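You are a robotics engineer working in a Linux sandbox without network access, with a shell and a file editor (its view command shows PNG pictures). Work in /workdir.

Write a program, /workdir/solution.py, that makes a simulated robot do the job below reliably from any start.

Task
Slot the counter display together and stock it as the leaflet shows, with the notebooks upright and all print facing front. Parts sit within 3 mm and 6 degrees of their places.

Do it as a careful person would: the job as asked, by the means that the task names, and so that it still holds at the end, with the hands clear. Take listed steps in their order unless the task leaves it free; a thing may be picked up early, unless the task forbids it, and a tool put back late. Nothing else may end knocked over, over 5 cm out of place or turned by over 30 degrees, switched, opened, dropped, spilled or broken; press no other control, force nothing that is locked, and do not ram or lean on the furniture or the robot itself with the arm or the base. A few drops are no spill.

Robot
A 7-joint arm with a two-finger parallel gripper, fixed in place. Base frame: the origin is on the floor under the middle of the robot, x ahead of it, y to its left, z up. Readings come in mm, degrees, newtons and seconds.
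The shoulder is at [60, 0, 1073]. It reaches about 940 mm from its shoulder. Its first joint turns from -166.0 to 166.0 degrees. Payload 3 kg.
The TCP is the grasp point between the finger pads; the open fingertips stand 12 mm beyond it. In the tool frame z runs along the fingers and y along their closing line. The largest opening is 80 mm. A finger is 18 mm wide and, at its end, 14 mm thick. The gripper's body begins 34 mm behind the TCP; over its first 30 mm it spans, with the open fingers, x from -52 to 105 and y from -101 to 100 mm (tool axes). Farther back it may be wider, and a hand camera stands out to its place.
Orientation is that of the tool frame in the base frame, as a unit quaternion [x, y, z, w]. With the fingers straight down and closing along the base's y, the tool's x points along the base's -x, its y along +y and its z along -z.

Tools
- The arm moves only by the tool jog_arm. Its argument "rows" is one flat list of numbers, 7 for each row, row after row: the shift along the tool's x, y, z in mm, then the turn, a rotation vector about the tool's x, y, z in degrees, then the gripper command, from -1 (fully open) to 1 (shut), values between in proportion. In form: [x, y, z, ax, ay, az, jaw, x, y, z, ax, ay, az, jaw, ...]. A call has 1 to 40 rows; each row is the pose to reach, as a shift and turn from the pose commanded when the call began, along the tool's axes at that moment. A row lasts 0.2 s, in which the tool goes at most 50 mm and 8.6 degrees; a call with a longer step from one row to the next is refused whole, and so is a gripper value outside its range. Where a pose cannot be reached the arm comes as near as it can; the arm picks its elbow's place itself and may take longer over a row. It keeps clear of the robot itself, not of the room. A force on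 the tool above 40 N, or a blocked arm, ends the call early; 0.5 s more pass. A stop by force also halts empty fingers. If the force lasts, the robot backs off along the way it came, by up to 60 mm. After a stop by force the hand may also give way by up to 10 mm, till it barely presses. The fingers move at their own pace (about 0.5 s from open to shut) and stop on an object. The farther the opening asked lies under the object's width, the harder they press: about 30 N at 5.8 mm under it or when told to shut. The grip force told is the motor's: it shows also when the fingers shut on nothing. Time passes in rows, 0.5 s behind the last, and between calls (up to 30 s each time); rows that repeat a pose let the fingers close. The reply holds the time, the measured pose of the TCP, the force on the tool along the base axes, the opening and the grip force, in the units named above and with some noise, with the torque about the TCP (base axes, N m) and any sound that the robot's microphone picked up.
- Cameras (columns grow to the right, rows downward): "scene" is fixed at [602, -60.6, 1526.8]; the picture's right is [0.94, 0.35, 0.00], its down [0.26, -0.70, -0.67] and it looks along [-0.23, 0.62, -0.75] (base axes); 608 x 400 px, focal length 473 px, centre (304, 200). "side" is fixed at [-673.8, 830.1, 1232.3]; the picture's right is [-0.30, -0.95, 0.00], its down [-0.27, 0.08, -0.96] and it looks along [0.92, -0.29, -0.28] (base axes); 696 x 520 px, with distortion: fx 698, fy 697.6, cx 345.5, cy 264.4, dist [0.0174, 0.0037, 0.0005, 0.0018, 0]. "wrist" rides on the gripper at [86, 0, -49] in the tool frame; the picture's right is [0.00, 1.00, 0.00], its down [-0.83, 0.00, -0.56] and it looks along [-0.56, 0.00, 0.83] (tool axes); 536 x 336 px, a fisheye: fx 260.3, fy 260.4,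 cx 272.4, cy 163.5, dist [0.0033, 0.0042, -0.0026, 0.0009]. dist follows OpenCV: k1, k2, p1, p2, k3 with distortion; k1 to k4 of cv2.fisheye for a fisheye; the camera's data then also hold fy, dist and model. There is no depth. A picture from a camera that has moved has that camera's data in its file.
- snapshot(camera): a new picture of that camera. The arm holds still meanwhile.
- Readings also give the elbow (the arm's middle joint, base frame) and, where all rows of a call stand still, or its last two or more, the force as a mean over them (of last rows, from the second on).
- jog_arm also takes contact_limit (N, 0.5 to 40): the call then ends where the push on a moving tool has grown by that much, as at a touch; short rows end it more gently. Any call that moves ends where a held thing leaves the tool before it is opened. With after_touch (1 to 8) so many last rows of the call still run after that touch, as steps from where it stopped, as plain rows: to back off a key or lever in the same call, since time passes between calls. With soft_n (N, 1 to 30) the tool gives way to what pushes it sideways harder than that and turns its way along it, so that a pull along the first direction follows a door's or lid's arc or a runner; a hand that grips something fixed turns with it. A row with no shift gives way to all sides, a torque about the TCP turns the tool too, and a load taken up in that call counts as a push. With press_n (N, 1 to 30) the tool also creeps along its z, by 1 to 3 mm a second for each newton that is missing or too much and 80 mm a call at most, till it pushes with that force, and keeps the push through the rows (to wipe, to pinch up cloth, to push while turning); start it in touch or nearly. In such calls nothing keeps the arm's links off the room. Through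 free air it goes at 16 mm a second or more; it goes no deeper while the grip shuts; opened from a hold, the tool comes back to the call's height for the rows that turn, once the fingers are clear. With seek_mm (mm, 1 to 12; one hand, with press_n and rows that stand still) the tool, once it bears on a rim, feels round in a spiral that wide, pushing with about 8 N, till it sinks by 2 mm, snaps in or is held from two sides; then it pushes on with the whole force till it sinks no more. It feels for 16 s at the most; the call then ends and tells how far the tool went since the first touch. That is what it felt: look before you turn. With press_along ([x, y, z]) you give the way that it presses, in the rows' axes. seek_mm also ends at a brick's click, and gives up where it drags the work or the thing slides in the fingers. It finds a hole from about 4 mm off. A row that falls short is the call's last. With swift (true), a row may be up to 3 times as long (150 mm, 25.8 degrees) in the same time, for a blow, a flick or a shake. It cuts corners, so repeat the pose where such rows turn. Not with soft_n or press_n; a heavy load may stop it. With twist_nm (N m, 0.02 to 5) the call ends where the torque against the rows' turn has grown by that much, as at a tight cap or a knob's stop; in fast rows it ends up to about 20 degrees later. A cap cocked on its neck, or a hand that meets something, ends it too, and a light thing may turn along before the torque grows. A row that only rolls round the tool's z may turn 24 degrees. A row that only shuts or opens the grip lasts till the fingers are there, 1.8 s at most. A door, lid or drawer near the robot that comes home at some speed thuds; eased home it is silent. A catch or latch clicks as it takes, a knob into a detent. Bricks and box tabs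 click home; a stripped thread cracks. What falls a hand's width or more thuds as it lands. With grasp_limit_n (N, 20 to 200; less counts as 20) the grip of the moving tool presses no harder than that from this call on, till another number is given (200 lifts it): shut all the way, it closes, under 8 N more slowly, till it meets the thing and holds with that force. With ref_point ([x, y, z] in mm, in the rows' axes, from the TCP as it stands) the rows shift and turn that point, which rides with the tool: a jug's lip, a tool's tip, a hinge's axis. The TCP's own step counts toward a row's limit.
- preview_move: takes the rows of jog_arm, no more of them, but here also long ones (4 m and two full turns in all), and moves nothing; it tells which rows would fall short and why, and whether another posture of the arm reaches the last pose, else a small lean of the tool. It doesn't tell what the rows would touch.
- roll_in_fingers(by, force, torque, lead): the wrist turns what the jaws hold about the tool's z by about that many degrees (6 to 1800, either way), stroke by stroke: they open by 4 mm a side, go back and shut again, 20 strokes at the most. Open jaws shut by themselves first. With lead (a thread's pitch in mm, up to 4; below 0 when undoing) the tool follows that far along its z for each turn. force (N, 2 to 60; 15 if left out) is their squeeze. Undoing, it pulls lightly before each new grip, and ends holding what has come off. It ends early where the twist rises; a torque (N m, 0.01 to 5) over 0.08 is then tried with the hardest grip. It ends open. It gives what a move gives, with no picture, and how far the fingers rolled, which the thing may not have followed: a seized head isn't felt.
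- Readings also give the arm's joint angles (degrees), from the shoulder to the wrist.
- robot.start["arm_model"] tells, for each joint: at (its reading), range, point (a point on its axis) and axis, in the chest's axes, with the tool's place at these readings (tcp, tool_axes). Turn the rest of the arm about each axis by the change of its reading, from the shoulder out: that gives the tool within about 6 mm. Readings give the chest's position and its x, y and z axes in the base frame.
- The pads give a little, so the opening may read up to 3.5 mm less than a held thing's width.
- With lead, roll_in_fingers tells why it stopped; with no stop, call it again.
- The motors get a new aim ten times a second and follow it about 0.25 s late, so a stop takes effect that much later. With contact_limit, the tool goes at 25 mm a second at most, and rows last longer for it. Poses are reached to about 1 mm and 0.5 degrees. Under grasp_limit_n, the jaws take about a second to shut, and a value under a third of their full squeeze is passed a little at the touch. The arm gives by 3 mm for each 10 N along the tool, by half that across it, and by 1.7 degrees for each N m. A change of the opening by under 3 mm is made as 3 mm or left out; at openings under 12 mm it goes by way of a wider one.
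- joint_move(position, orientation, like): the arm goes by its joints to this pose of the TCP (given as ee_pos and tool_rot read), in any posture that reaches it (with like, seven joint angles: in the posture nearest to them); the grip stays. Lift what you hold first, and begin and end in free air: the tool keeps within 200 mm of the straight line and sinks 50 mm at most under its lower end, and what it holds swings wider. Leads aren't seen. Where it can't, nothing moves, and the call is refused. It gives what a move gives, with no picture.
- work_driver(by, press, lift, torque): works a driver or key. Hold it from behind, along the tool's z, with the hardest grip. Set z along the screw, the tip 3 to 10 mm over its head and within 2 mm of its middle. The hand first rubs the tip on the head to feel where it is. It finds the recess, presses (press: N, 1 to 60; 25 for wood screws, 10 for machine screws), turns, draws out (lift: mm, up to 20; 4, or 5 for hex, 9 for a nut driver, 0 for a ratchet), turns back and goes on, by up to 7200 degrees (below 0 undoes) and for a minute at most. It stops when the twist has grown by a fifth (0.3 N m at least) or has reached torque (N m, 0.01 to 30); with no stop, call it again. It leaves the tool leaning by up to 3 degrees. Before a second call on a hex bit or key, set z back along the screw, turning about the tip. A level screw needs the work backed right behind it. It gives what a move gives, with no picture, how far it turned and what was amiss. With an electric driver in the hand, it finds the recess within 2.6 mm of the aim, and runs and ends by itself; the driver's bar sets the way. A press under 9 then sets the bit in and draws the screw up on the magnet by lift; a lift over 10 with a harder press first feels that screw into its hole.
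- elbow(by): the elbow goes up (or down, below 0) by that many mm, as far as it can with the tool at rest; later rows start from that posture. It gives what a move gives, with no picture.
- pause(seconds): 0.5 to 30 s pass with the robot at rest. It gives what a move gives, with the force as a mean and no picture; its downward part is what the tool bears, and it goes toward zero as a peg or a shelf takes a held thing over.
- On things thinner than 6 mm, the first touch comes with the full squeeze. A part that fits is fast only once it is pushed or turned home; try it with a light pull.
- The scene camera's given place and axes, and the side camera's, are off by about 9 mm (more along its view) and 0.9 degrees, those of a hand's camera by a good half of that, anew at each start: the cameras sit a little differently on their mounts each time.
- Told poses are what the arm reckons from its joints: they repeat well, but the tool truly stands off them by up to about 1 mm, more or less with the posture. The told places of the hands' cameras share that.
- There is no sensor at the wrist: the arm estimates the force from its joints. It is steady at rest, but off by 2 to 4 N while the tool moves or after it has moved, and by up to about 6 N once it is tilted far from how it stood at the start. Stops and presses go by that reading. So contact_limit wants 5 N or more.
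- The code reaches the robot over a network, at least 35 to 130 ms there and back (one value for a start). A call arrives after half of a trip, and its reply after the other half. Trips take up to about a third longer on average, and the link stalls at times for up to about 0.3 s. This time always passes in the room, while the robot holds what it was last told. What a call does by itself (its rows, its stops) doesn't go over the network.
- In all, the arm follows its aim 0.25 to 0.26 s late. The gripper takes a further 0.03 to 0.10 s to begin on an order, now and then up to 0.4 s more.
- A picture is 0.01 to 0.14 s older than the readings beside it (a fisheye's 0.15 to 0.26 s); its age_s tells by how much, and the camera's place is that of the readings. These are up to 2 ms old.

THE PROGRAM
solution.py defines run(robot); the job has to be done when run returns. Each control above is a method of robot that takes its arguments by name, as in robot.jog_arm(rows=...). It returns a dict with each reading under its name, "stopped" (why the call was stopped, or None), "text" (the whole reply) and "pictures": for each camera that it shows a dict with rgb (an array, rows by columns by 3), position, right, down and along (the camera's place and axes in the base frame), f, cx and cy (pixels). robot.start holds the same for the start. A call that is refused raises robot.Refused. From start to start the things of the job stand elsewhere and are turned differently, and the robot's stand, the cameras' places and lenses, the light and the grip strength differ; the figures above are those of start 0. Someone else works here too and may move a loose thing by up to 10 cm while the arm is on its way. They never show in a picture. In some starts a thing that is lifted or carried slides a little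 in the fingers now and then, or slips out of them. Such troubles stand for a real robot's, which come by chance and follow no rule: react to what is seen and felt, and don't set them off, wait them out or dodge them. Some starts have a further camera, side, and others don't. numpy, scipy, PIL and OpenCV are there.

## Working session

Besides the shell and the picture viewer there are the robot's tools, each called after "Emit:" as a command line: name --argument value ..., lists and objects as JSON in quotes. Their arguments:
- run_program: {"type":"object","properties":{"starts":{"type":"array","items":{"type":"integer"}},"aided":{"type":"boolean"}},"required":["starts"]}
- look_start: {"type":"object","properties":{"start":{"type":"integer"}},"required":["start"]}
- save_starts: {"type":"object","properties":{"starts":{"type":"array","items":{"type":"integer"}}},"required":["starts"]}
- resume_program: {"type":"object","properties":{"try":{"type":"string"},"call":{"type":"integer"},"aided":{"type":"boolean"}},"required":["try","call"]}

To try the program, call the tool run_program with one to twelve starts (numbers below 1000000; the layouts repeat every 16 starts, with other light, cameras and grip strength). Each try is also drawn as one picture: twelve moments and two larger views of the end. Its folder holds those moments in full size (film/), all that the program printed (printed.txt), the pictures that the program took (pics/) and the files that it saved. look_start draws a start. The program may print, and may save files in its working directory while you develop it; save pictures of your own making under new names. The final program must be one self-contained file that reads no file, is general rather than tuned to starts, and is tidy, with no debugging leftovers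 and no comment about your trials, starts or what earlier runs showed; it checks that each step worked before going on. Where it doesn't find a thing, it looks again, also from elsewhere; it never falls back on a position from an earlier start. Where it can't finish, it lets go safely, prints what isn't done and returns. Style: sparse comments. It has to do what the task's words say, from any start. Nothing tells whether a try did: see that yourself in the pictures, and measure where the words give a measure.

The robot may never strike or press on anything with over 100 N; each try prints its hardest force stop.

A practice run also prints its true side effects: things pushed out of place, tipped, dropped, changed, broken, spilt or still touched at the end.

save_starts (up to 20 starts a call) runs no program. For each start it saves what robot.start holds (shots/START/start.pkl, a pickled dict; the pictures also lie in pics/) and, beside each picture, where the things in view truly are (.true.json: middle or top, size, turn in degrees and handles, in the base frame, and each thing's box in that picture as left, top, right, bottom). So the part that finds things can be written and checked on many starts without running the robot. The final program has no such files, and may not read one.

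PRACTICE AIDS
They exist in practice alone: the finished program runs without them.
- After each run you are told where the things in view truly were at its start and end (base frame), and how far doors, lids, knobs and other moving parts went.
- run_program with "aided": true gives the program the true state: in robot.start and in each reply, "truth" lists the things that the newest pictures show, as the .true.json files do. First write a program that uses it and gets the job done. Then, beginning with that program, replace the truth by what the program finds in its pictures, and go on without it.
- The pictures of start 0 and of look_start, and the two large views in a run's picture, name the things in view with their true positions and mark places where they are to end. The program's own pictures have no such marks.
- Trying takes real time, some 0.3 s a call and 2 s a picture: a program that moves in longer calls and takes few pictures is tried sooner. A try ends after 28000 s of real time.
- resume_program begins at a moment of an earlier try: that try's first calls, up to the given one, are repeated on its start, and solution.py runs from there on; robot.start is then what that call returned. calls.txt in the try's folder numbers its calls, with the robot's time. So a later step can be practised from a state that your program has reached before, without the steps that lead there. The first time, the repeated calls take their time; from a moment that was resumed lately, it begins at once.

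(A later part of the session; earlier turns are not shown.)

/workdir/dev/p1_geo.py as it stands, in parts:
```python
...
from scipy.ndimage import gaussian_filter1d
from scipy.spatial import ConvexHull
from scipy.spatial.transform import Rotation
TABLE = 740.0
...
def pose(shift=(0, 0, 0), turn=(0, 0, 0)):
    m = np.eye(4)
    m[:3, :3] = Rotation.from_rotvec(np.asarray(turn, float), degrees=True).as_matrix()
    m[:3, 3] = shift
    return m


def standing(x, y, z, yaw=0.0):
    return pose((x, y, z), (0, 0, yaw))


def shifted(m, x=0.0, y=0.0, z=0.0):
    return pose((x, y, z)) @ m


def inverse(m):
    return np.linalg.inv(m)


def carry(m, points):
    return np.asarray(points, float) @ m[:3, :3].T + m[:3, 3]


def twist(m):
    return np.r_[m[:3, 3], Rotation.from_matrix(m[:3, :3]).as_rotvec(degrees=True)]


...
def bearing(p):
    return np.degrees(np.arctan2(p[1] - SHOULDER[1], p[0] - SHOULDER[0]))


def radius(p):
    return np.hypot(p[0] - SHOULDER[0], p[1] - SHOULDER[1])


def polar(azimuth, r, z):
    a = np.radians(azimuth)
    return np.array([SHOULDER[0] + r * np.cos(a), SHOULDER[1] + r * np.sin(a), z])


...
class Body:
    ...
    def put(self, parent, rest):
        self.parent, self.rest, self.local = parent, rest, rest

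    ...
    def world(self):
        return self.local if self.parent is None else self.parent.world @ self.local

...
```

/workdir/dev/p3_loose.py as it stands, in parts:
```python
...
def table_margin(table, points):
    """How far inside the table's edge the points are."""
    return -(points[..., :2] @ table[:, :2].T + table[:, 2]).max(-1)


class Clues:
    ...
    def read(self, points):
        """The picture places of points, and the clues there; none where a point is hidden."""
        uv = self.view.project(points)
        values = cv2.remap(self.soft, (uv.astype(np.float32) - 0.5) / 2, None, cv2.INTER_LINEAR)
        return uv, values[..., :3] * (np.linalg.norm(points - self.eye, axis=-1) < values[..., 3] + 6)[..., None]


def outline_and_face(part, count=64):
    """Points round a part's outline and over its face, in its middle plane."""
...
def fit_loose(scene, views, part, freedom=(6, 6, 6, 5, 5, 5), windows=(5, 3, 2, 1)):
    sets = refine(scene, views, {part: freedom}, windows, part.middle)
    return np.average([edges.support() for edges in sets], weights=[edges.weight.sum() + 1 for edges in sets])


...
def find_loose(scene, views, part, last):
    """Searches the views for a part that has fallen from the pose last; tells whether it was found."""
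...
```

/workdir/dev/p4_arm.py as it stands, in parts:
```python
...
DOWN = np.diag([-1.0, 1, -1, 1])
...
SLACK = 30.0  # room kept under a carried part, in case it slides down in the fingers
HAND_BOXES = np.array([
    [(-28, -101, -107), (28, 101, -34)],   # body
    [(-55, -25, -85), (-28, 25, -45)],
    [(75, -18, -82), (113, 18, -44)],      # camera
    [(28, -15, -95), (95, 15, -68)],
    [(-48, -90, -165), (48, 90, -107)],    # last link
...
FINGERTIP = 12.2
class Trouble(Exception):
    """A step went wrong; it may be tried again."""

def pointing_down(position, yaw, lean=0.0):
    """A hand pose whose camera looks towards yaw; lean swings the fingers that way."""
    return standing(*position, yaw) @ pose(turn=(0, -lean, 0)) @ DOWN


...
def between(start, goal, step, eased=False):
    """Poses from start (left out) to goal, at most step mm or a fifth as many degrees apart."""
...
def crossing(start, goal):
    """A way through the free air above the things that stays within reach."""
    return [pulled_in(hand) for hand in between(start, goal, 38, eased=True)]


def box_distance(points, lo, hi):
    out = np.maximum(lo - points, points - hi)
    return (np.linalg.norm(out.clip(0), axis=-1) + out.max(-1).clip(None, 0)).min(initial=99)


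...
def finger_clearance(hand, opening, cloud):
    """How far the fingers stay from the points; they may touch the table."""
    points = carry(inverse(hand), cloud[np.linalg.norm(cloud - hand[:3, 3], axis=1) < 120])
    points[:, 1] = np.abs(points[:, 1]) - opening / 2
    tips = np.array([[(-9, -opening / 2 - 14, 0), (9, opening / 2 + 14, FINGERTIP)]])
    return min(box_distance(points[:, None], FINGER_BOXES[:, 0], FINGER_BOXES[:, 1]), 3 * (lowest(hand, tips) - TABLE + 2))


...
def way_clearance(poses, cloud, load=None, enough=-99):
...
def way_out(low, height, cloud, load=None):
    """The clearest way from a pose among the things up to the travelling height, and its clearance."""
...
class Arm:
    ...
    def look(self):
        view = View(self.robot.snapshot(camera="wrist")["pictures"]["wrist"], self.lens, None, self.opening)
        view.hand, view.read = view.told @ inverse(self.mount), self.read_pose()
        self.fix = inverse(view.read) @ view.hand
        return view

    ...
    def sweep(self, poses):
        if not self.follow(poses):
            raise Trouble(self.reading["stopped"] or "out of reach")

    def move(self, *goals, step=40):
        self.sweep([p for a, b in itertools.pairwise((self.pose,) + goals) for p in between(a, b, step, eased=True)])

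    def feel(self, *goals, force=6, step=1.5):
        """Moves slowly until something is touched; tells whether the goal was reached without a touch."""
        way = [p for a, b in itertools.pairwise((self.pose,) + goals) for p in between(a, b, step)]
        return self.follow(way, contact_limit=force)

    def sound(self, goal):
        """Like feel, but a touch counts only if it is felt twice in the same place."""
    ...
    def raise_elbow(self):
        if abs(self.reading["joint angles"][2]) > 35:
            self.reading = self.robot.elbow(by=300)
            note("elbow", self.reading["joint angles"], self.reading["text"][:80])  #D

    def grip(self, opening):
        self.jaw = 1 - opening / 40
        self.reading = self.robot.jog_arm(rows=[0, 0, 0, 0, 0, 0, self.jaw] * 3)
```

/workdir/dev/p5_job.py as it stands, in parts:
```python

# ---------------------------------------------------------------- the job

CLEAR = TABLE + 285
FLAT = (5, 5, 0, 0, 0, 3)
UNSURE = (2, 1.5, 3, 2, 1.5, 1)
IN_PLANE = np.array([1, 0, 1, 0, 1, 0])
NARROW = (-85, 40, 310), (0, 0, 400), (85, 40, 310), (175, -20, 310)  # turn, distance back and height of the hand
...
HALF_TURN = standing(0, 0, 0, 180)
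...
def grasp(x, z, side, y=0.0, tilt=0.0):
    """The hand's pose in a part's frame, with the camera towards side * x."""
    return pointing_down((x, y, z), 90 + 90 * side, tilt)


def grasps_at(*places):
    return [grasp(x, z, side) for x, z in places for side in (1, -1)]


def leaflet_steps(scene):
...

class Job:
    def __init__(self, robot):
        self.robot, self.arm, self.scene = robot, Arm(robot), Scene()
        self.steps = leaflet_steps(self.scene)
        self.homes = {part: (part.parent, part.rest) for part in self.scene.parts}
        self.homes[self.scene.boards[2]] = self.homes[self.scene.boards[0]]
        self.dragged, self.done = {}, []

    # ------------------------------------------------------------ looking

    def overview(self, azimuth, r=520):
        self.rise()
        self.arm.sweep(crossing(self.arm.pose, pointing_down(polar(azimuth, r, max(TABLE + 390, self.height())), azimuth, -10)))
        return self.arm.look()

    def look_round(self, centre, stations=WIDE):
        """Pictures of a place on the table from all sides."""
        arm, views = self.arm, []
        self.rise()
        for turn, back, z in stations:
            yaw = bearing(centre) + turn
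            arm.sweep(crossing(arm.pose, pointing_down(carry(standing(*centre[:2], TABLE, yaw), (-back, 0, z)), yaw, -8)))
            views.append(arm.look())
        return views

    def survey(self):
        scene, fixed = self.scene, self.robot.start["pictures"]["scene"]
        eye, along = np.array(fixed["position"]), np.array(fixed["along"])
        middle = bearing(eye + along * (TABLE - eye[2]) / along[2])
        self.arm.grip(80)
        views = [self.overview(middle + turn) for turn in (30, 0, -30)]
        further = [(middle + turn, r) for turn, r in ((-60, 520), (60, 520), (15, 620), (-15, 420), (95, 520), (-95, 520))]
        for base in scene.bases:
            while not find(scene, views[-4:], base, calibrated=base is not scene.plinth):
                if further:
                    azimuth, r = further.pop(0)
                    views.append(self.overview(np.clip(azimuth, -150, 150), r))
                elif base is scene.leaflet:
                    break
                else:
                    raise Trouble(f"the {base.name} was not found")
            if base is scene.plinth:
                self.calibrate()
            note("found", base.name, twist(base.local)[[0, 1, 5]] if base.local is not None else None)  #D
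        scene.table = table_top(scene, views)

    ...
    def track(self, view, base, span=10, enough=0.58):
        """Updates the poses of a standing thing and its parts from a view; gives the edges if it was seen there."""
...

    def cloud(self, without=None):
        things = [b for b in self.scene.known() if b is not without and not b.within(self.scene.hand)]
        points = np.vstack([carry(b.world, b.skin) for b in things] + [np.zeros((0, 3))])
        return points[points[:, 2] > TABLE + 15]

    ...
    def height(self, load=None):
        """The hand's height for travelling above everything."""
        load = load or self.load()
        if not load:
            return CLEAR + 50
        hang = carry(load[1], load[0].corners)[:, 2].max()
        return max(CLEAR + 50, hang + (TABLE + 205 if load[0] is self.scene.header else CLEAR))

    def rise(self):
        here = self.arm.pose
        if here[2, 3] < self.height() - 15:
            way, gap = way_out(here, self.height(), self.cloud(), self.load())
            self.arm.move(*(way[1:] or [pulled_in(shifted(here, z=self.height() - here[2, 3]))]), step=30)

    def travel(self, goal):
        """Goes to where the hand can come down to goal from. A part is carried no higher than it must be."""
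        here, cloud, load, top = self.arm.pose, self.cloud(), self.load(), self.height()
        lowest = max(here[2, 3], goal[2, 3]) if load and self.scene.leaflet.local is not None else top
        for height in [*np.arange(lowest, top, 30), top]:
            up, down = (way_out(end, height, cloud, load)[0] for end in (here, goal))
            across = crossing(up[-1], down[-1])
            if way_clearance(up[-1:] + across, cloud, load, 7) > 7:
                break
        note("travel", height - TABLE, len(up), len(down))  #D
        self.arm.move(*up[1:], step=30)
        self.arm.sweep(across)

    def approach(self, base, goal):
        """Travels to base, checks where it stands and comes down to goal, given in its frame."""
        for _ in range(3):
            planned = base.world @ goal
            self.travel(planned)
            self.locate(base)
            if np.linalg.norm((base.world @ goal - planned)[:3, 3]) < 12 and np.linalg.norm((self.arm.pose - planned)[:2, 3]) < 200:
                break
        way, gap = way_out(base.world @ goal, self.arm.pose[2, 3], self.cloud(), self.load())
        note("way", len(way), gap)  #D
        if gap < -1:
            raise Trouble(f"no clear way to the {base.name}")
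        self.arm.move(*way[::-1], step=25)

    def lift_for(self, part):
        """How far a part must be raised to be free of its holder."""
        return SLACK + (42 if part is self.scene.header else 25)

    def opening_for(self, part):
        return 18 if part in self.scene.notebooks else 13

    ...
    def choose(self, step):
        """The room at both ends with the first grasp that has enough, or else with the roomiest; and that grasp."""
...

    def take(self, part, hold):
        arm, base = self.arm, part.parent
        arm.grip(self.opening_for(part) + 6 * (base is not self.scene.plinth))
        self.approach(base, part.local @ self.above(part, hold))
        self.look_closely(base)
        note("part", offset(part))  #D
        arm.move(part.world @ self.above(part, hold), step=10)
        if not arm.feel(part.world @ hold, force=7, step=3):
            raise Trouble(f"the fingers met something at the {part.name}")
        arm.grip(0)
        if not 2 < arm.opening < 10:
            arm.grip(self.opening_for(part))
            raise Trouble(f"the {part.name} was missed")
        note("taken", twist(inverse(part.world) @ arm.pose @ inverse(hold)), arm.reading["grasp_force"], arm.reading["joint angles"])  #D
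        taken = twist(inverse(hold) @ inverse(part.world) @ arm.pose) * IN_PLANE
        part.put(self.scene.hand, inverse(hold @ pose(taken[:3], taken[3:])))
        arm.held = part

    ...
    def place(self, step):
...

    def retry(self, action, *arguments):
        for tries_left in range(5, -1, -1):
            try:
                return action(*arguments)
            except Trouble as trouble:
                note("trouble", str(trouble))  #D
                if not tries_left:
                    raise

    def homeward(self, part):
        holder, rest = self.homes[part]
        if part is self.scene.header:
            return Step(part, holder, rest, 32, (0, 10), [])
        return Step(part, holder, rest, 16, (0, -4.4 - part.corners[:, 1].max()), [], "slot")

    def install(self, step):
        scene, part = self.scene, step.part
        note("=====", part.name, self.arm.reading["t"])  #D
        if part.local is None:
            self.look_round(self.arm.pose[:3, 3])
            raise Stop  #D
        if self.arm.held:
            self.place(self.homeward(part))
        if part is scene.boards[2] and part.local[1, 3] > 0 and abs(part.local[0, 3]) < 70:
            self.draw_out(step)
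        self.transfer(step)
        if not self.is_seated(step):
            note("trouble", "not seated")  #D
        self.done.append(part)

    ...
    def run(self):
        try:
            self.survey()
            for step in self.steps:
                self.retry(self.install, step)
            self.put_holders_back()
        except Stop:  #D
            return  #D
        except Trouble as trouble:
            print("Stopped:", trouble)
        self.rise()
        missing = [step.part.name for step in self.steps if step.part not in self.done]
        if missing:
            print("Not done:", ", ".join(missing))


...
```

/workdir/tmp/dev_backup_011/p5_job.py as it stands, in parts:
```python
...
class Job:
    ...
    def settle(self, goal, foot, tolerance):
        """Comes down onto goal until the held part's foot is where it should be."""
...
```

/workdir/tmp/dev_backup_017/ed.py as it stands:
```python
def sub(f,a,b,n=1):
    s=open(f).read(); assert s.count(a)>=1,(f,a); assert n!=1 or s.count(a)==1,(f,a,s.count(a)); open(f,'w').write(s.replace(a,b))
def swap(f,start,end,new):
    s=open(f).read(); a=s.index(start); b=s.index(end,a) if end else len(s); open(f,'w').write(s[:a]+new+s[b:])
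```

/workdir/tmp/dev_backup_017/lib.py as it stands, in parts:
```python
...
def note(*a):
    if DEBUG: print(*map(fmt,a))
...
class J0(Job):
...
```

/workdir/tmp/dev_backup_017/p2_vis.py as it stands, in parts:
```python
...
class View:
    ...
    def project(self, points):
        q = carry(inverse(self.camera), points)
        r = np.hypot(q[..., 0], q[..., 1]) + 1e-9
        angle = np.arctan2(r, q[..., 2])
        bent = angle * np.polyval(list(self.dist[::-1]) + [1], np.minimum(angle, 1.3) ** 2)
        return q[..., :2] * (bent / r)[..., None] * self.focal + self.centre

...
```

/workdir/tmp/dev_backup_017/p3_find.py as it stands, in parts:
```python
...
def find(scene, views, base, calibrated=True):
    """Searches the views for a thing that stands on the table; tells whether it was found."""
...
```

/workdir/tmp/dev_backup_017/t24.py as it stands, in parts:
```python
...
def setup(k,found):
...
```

```bash
cd /workdir/dev; python - <<'E'
from ed import *
s=open('p5_job.py').read()
a=s.index('    def retry(self, action')
tail=s[a:]; s=s[:a].rstrip()+'\n'
s=s.replace('''class Job:
    def __init__''','''class Handler:
    """Finds the things and moves parts between the holders and the display."""

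    def __init__''')
open('p5_job.py','w').write(s)

sub('p5_job.py','''        self.rise()
        self.arm.sweep(crossing(self.arm.pose, pointing_down(polar(azimuth, r, max(TABLE + 390, self.height())), azimuth, -10)))
        return self.arm.look()
''','''        return self.look_from(pointing_down(polar(azimuth, r, max(TABLE + 390, self.height())), azimuth, -10))

    def look_from(self, hand):
        self.rise()
        self.arm.sweep(crossing(self.arm.pose, hand))
        self.arm.raise_elbow()
        return self.arm.look()
''')
swap('p5_job.py','''        arm, views = self.arm, []
        self.rise()
''','    def survey','''        return [self.look_from(pointing_down(carry(standing(*centre[:2], TABLE, yaw), (-back, 0, z)), yaw, -8))
                for turn, back, z in stations for yaw in [bearing(centre) + turn]]

''')
sub('p5_job.py','''    def cloud(self, without=None):''','''    def cloud(self, without=None, above=15):''')
sub('p5_job.py','''points[:, 2] > TABLE + 15]''','''points[:, 2] > TABLE + above]''')
sub('p5_job.py','''        self.arm.sweep(across)
''','''        self.arm.sweep(across)
        if not load:
            self.arm.raise_elbow()
''')
sub('p5_job.py','''                break
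        way, gap = way_out(base.world @ goal, self.arm.pose[2, 3], self.cloud(), self.load())
        note("way", len(way), gap)  #D
        if gap < -1:
            raise Trouble(f"no clear way to the {base.name}")
        self.arm.move(*way[::-1], step=25)
''','''                break
        self.descend(base.world @ goal)

    def descend(self, goal):
        way, gap = way_out(goal, self.arm.pose[2, 3], self.cloud(), self.load())
        note("way", len(way), gap)  #D
        if gap < -1:
            raise Trouble("there is no clear way down")
        self.arm.move(*way[::-1], step=25)
''')
sub('p5_job.py','''    def take(self, part, hold):
        arm, base = self.arm, part.parent
''','''    def take(self, part, hold):
        """Takes a part that stands in a holder or in the display."""
        arm, base = self.arm, part.parent
''')
sub('p5_job.py','''        arm.grip(0)
        if not 2 < arm.opening < 10:
            arm.grip(self.opening_for(part))
            raise Trouble(f"the {part.name} was missed")
''','''        self.close_on(part, hold)

    def close_on(self, part, hold):
        arm, opening = self.arm, self.arm.opening
        arm.grip(0)
        if arm.opening < 2 or not -4 < arm.opening - width(part, hold) < 2.5:
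            note("missed", arm.opening)  #D
            arm.grip(opening)
            raise Trouble(f"the {part.name} was missed")
''')
sub('p5_job.py','''def grasps_at(''','''def width(part, hold):
    """How wide the part is between the pads."""
    return np.ptp(carry(inverse(hold), part.solids[0].corners if part.colour == "orange" else part.corners)[:, 1])


def grasps_at(''')

open('p6_rescue.py','w').write('''

# ---------------------------------------------------------------- picking up a fallen part

STEEPEST = 72.0


def tilt_of(hand):
    return np.degrees(np.arccos(np.clip(-hand[2, 2], -1, 1)))


def stances(part):
    """The poses in which a part can stand on an edge, with its weight over the origin; upright comes first."""
    found, centre = [], outline_and_face(part)[1].mean(0)
    for angle in (0, 90, -90):
        m = pose(turn=(0, angle, 0)) @ pose(-centre)
        x, _, z = carry(m, part.corners).T
        foot = x[z < z.min() + 0.1]
        if foot.min() < -5 and foot.max() > 5 and z.min() > -70:
            found.append(shifted(m, z=-z.min()))
    return found


def face_holds(part):
    """Holds on a part's faces, from all round its outline."""
    holds, (_, face) = [], outline_and_face(part, 400)
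    for angle, side in itertools.product(range(0, 360, 15), (1, -1)):
        turn = pose(turn=(0, angle, 0)) @ grasp(0, 0, side)
        if tilt_of(part.world @ turn) > STEEPEST:
            continue
        flat, skin = (carry(inverse(turn), points) for points in (face, part.skin))
        away = flat - flat[:, None]
        depth = np.where(np.abs(away[..., 0]) < 30, -away[..., 2], 0).max(1)
        covered = ((np.abs(away[..., 0]) < 10) & (np.abs(away[..., 2] - 2) < 10)).sum(1)
        spots = np.flatnonzero((depth < 26) & (covered > 0.6 * covered.max()))
        chosen = []
        for k in sorted(spots, key=lambda k: np.linalg.norm(flat[k] - flat.mean(0))):
            if all(np.linalg.norm(flat[k] - flat[j]) > 22 or flat[k, 2] < flat[j, 2] - 9 for j in chosen):
                if box_distance((skin - flat[k])[:, None], HAND_BOXES[:, 0], HAND_BOXES[:, 1]) > 4:
                    chosen.append(k)
        holds += [shifted(turn, *face[k]) for k in chosen]
    return holds


def edge_holds(part):
    """Holds across a part, on two edges, with the fingertips no deeper than its far face."""
    holds, (outline, _) = [], outline_and_face(part, 400)
    size = np.ptp(part.corners, axis=0)
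    across, along = (0, 2) if size[0] < size[2] else (2, 0)
    rims = [outline[np.abs(outline[:, across] - end) < 1.2, along] for end in (part.corners[:, across].min(), part.corners[:, across].max())]
    first, last = max(rim.min() for rim in rims) + 9, min(rim.max() for rim in rims) - 9
    if size[across] > 77:
        return []
    for at, face, side, angle in itertools.product(np.linspace(first, last, int((last - first) / 22) + 2), (1, -1), (1, -1), range(-60, 61, 15)):
        hold = pose(part.middle)
        hold[:3, 1], hold[:3, 2] = side * np.eye(3)[across], face * np.eye(3)[1]
        hold[:3, 0], hold[along, 3] = np.cross(hold[:3, 1], hold[:3, 2]), at
        reach = FINGERTIP * np.cos(np.radians(angle)) + 9 * abs(np.sin(np.radians(angle)))
        holds.append(hold @ pose((0, 0, size[1] / 2 - 0.5 - reach), (0, angle, 0)))
    return holds


def backed(part, hold):
    """A hold drawn back until the fingertips are clear of the part."""
    x, _, z = carry(inverse(hold), part.skin).T
    return hold @ pose((0, 0, z[np.abs(x) < 12].min() - FINGERTIP - 10))


class Rescuer(Handler):
    """Brings a part that has slipped out of the fingers into a pose where it can be taken as usual."""

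    def recheck(self, views):
        """Updates the bases that the views show well; tells whether they all stood where they were."""
        unmoved = True
        for base in self.scene.bases[:3]:
            before = base.world[:3, 3]
            view = min(views, key=lambda v: np.linalg.norm(v.project(before) - v.centre))
            if np.linalg.norm(view.project(before) - view.centre) < 130 and not self.track(view, base, enough=0.5):
                find(self.scene, views, base)
            unmoved &= np.linalg.norm(base.world[:3, 3] - before) < 6
        return unmoved

    def find_fallen(self, part, last):
        part.put(None, None)
        centre = carry(last, part.middle)
        for turn, out in ((0, 0), (0, -110), (14, 0), (-14, 0), (0, 110)):
            spot = polar(bearing(centre) + turn, radius(centre) + out, TABLE)
            self.views = self.look_round(spot)
            self.recheck(self.views)
            if find_loose(self.scene, self.views, part, shifted(last, *(spot - centre)[:2])):
                found = carry(part.world, part.middle)
                if np.linalg.norm((found - spot)[:2]) > 70:
                    self.views = self.look_round(found)
                    settle(self.scene, self.views, part, fit_loose(self.scene, self.views, part))
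                return
        raise Lost(f"the {part.name} has fallen and is nowhere to be seen")

    def come_to(self, goal):
        self.travel(goal)
        if not self.recheck([self.arm.look()]):
            raise Trouble("something has been moved")
        self.descend(goal)

    def loose_opening(self, part, hold):
        return min(width(part, hold) + 16, 80)

    def hold_clearance(self, part, hold, cloud):
        """The room for the open hand as it comes to a hold or leaves it."""
        hands, opening = [part.world @ h for h in (hold, backed(part, hold))], self.loose_opening(part, hold)
        gap = min(2 * finger_clearance(hand, opening, cloud) + 2 for hand in hands)
        return min(gap, way_clearance(hands, cloud, enough=0)) if gap > 0 else gap

    def way_free(self, part, hold):
        cloud, load = self.cloud(part), (part, inverse(hold))
        lifted = shifted(part.world @ hold, z=self.lift_for(part))
        return (way_clearance([part.world @ hold, lifted], cloud) > 1 and way_out(lifted, self.height(load), cloud, load)[1] > -1
                and way_out(part.world @ backed(part, hold), self.height(), cloud)[1] > 1)

    def pick_clearance(self, part, hold):
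        gap = super().pick_clearance(part, hold)
        return gap if part.parent else min(gap, self.hold_clearance(part, hold, self.cloud(part, 0)))

    def take(self, part, hold):
        if part.parent:
            return super().take(part, hold)
        arm = self.arm
        arm.grip(self.loose_opening(part, hold))
        self.come_to(part.world @ backed(part, hold))
        view = arm.look()
        note("close", fit_loose(self.scene, [view], part, np.zeros(6), (1,)))  #D
        support = fit_loose(self.scene, self.views + [view], part, (2, 2, 2, 2, 2, 2), (3, 2, 1))
        settle(self.scene, self.views + [view], part, support)
        note("close", support, fit_loose(self.scene, [view], part, np.zeros(6), (1,)))  #D
        arm.move(part.world @ backed(part, hold), step=10)
        if width(part, hold) > 20:
            deeper = -np.sign(part.world[2, 1]) * 3 * part.world[:3, 1]
            if not arm.sound(shifted(part.world @ hold, *deeper)):
                arm.move(shifted(arm.pose, z=0.8))
        elif not arm.feel(part.world @ hold, force=7, step=3):
            raise Trouble(f"the fingers met something at the {part.name}")
        self.close_on(part, hold)

    def set_down(self, goal):
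        arm, part = self.arm, self.arm.held
        hold = inverse(part.local)
        self.come_to(shifted(goal @ hold, z=SLACK + 10))
        arm.sound(shifted(goal @ hold, z=-5))
        note("down", twist(inverse(goal) @ arm.pose @ part.local))  #D
        arm.move(shifted(arm.pose, z=1))
        arm.held, arm.last_held = None, goal
        arm.grip(self.loose_opening(part, hold))
        part.put(None, goal)
        arm.move(arm.pose @ inverse(hold) @ backed(part, hold), step=8)

    def floor_plan(self, part):
        """A function that tells how far points on the table are from other things and from its edge."""
        tree = cKDTree(self.cloud(part, 0)[:, :2])
        return lambda points: np.minimum(tree.query(points[..., :2])[0], table_margin(self.scene.table, points) - 15)

    def free_spots(self, part, stance):
        """Places on the table where a part could stand like this, the better ones first."""
        x, here = carry(stance, part.corners)[:, 0], part.world[:3, 3]
        spots = np.array([standing(*polar(bearing(here) + turn, r, TABLE), yaw) for turn in np.arange(-75, 75, 2.5)
                          for r in range(380, 730, 25) for yaw in range(0, 360, 20)])
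        room = self.floor_plan(part)(spots[:, None, :3, 3] + spots[:, None, :3, 0] * np.linspace(x.min(), x.max(), 7)[:, None]).min(1)
        merit = room.clip(0, 55) - 0.04 * np.linalg.norm(spots[:, :3, 3] - here, axis=1) + np.random.default_rng(0).uniform(0, 15, len(room))
        return [spots[k] @ stance for k in np.argsort(-merit)[:400] if room[k] > 14]

    def walls(self):
        """Frames on the sides of the bases, with y outwards, and half their lengths."""
        for base, turn in itertools.product(self.scene.bases[:3], range(4)):
            along, out = np.roll(base.corners.max(0)[:2], turn)
            yield base.world @ standing(0, 0, 0, 90 * turn) @ pose((0, out, 0)), along

    def wall_spots(self, part, stance, hold):
        """Places where a part could lie with the foot of a stance towards a wall."""
        room, half = self.floor_plan(part), width(part, grasp(0, 0, 1)) / 2
        gap = 9 + 21 * abs((stance @ hold)[2, 1])
        for (wall, length), share, flip in itertools.product(self.walls(), (0, 0.25, -0.25, 0.5, -0.5, 0.7, -0.7), (np.eye(4), HALF_TURN)):
            goal = wall @ pose((share * length, gap, half), (-90, 0, 0)) @ flip @ stance
            weight = carry(goal @ inverse(stance), (0, 0, np.ptp(carry(stance, part.corners)[:, 2]) / 2))
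            points = carry(goal, part.skin[::3])
            if tilt_of(goal @ hold) < STEEPEST and room(weight) > 0 and cKDTree(self.cloud(part, 0)[:, :2]).query(points[:, :2])[0].min() > 5:
                yield goal

    def raising(self, part):
        """For a part that lies at a wall: the opening, and the way in which one finger stands it up against that."""
        thick, cloud, options = width(part, grasp(0, 0, 1)), None, []
        for (wall, length), (rank, stance), flip in itertools.product(self.walls(), enumerate(stances(part)), (np.eye(4), HALF_TURN)):
            off = twist(inverse(wall) @ part.world @ inverse(flip @ stance) @ pose(turn=(90, 0, 0)))
            if np.linalg.norm(off[3:]) > 14 or abs(off[0]) > length - 20 or not -4 < off[1] < 45 or off[2] > thick / 2 + 3:
                continue
            x, _, z = carry(flip @ stance, part.corners).T
            tall, top = z.max(), x[z > z.max() - 0.1]
            start = carry(inverse(wall) @ part.world @ inverse(flip @ stance), (np.clip(0, top.min() + 9, top.max() - 9), 0, tall))
            opening, cloud = min(tall - 26, 60), self.cloud(part, 0)
            roll = np.degrees(np.arcsin((thick + 1.5) / (opening + 14)))
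            arc = [(tall * np.cos(a) + thick * np.sin(a) - 3, tall * np.sin(a), roll) for a in np.radians(np.arange(0, 57, 8))]
            path = [(start[1] + 8, 25, roll), (start[1] + 8, 0, roll), *arc, (thick / 2 + opening / 2 - 2, arc[-1][1], 0)]
            for side in (1, -1):
                way = [wall @ pose((start[0], y, z + 14 * np.sin(np.radians(roll))), (-roll, 0, 0)) @ grasp(0, FINGERTIP, side, -opening / 2)
                       for y, z, roll in path]
                gap = min(way_clearance(way, cloud, enough=0), *(2 * finger_clearance(hand, opening, cloud) + 2 for hand in way))
                if gap > 1 and way_out(way[0], self.height(), cloud)[1] > 1:
                    options.append((min(gap, 12) - 20 * rank, opening, way))
        return max(options, key=lambda option: option[0])[1:] if options else None

    def stand_up(self, part, opening, way):
        arm = self.arm
        arm.grip(opening)
        self.come_to(way[0])
        arm.look()
        arm.move(way[0], step=10)
        arm.sound(shifted(way[1], z=-5))
        low = arm.pose[2, 3] - way[1][2, 3] + 0.8
        note("raise", low, opening)  #D
        arm.move(shifted(way[1], z=low))
        way = [shifted(hand, z=low) for hand in way[1:]]
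        arm.sweep([hand for a, b in itertools.pairwise(way) for hand in between(a, b, 4)])
        note("raised", arm.reading["wrist_force"])  #D
        arm.look()  #D
        arm.grip(0)
        note("raised", arm.opening, arm.reading["wrist_force"])  #D
        arm.look()  #D
        arm.grip(24)
        arm.move(shifted(arm.pose, z=45), step=8)

    def regrasp(self, step):
        """A hold on a fallen part and a place to set it down where it is nearer to being taken as usual."""
        part, now, cloud = step.part, step.part.local, self.cloud(step.part, 0)
        holds = [(hold, gap) for hold in face_holds(part) + edge_holds(part) if tilt_of(now @ hold) < STEEPEST
                 for gap in [self.hold_clearance(part, hold, cloud)] if gap > 1.5]
        upright, *sideways = stances(part)
        aims = [(upright, False), (upright, True)] + [(stance, lying) for lying in (True, False) for stance in sideways]
        note("holds", len(holds))  #D
        for stance, lying in aims:
            def final_tilt(hold):
                return np.degrees(np.arccos(min(abs(hold[1, 2]), 1))) if lying else tilt_of(stance @ hold)

            def effort(option):
                hold, gap = option
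                lever = np.linalg.norm((stance @ hold)[:3, 3] - (0, 0, 50))
                return (tilt_of(now @ hold) ** 2 + final_tilt(hold) ** 2) / 2500 + lever / 100 - min(gap, 10) / 8 + (width(part, hold) > 20)

            if not lying and stance is not upright and (stance @ inverse(now))[2, 2] > -0.2:
                continue
            usable = [option for option in holds if final_tilt(option[0]) < (35 if lying else STEEPEST)
                      and (lying or width(part, option[0]) < 20 or part in self.scene.notebooks)]
            spots = usable and not lying and self.free_spots(part, stance)
            for hold, _ in itertools.islice((o for o in sorted(usable, key=effort) if self.way_free(part, o[0])), 10):
                try:
                    for part.local in self.wall_spots(part, stance, hold) if lying else spots:
                        if self.hold_clearance(part, hold, cloud) > (1.5 if lying else 5) and self.way_free(part, hold) and (
                                self.raising(part) if lying else stance is not upright or self.choose(step)[0] > 3):
                            note("regrasp", lying, twist(stance), twist(hold), tilt_of(now @ hold), final_tilt(hold), twist(part.local))  #D
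                            return hold, part.local
                finally:
                    part.local = now
        raise Lost(f"the {part.name} has fallen where the fingers cannot take it")

    def rescue(self, step):
        part, arm = step.part, self.arm
        for _ in range(6):
            self.find_fallen(part, arm.last_held if part.local is None else part.local)
            if tilt_of(part.world @ DOWN) < 40 and self.choose(step)[0] > 1.5:
                return
            raising = self.raising(part)
            if raising:
                self.stand_up(part, *raising)
            else:
                hold, goal = self.regrasp(step)
                self.take(part, hold)
                arm.move(shifted(arm.pose, z=self.lift_for(part)), step=8)
                self.set_down(goal)
        raise Trouble(f"the {part.name} does not stand up")
''')
tail=tail.replace('''        if part.local is None:
            self.look_round(self.arm.pose[:3, 3])
            raise Stop  #D
        if self.arm.held:
            self.place(self.homeward(part))
        if part is scene.boards[2] and part.local''','''        if self.arm.held:
            self.place(self.homeward(part))
        if part.parent is None:
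            self.rescue(step)
        elif part is scene.boards[2] and part.local''').replace('''        except Stop:  #D
            return  #D
        except Trouble as trouble:''','''        except (Trouble, Lost) as trouble:''')
open('p7_run.py','w').write('''

# ---------------------------------------------------------------- the job

class Job(Rescuer):
'''+tail)
sub('p5_job.py','---- the job\n','---- handling the parts\n')
sub('p4_arm.py','''def pointing_down''','''class Lost(Exception):
    """A part is beyond help."""


def pointing_down''')
sub('p1_geo.py','from scipy.spatial import ConvexHull','from scipy.spatial import ConvexHull, cKDTree')
E
cat > t28.py <<'E'
# offline rescue planning on the practice drops (earlier fallen parts left out)
from t24 import *
import lib,pickle
try: F=pickle.load(open('/workdir/tmp/found%s.pkl'%sys.argv[1],'rb'))
except Exception: F={}
class A: held=None
found={}
for k in range(int(sys.argv[1]),int(sys.argv[2])):
    sc,views,part,p=setup(k,found)
    if k not in F: F[k]=part.local if find_loose(sc,views,part,pose(p)) else None; pickle.dump(F,open('/workdir/tmp/found%s.pkl'%sys.argv[1],'wb'))
    if F[k] is None: print(k,part.name,'not found'); continue
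    found[k]=(sc.parts.index(part),F[k])
    if len(sys.argv)>3 and str(k) not in sys.argv[3].split(','): continue
    for b in sc.parts:
        if b.parent is None: b.local=None
    part.put(None,F[k]); sc.hand.local=None
    j=J0(sc); j.arm=A; j.steps=leaflet_steps(sc); j.done=[]
    step=[s for s in j.steps if s.part is part][0]
    t=time.time(); o='%d %s up=%s z=%.0f: '%(k,part.name,part.local[2,:3],carry(part.local,part.middle)[2]-TABLE)
    lib.DEBUG='v' in sys.argv
    if tilt_of(part.world@DOWN)<40 and j.choose(step)[0]>1.5: o+='direct'
    elif j.raising(part): o+='raise'
    else:
        try:
            h,g=j.regrasp(step); o+='w=%.0f tilt %.0f->%.0f up=%s'%(width(part,h),tilt_of(part.local@h),tilt_of(g@h),g[2,:3])
        except Lost as e: o+='LOST'
    lib.DEBUG=False
    print(o,'%.0fs'%(time.time()-t),flush=True)
E
(timeout 560 python t28.py 0 17 > /workdir/tmp/o1 2>&1 &  timeout 560 python t28.py 17 35 > /workdir/tmp/o2 2>&1; wait); cat /workdir/tmp/o1 /workdir/tmp/o2
```

```text
0 side board up=[ 0.32 -0.9   0.28] z=27: w=68 tilt 19->15 up=[-0. -1. -0.] 2s
1 low cross board not found
2 medium cross board not found
3 green notebook not found
4 header not found
5 black notebook up=[-0.8   0.31  0.52] z=74: w=8 tilt 21->45 up=[0. 0. 1.] 3s
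6 side board not found
7 low cross board not found
8 medium cross board not found
9 green notebook not found
10 header not found
11 red notebook not found
12 side board not found
13 low cross board not found
14 medium cross board not found
15 blue notebook not found
16 black notebook not found
17 side board not found
18 low cross board not found
19 medium cross board not found
20 blue notebook not found
21 header not found
22 black notebook not found
23 side board not found
24 low cross board not found
25 medium cross board not found
26 blue notebook not found
27 red notebook not found
28 side board up=[-1. -0. -0.] z=39: w=4 tilt 45->45 up=[0. 0. 1.] 2s
29 low cross board up=[ 0. -0.  1.] z=24: w=4 tilt 15->15 up=[0. 0. 1.] 4s
30 medium cross board up=[-0.02  0.99 -0.1 ] z=9: w=74 tilt 6->0 up=[-0.  1.  0.] 1s
31 blue notebook up=[-0. -0.  1.] z=64: direct 0s
32 black notebook up=[ 0.41  0.91 -0.02] z=24: LOST 0s
33 medium cross board up=[ 0.01 -0.04  1.  ] z=41: w=4 tilt 29->30 up=[0. 0. 1.] 3s
34 red notebook up=[-0.  0.  1.] z=68: direct 0s
```

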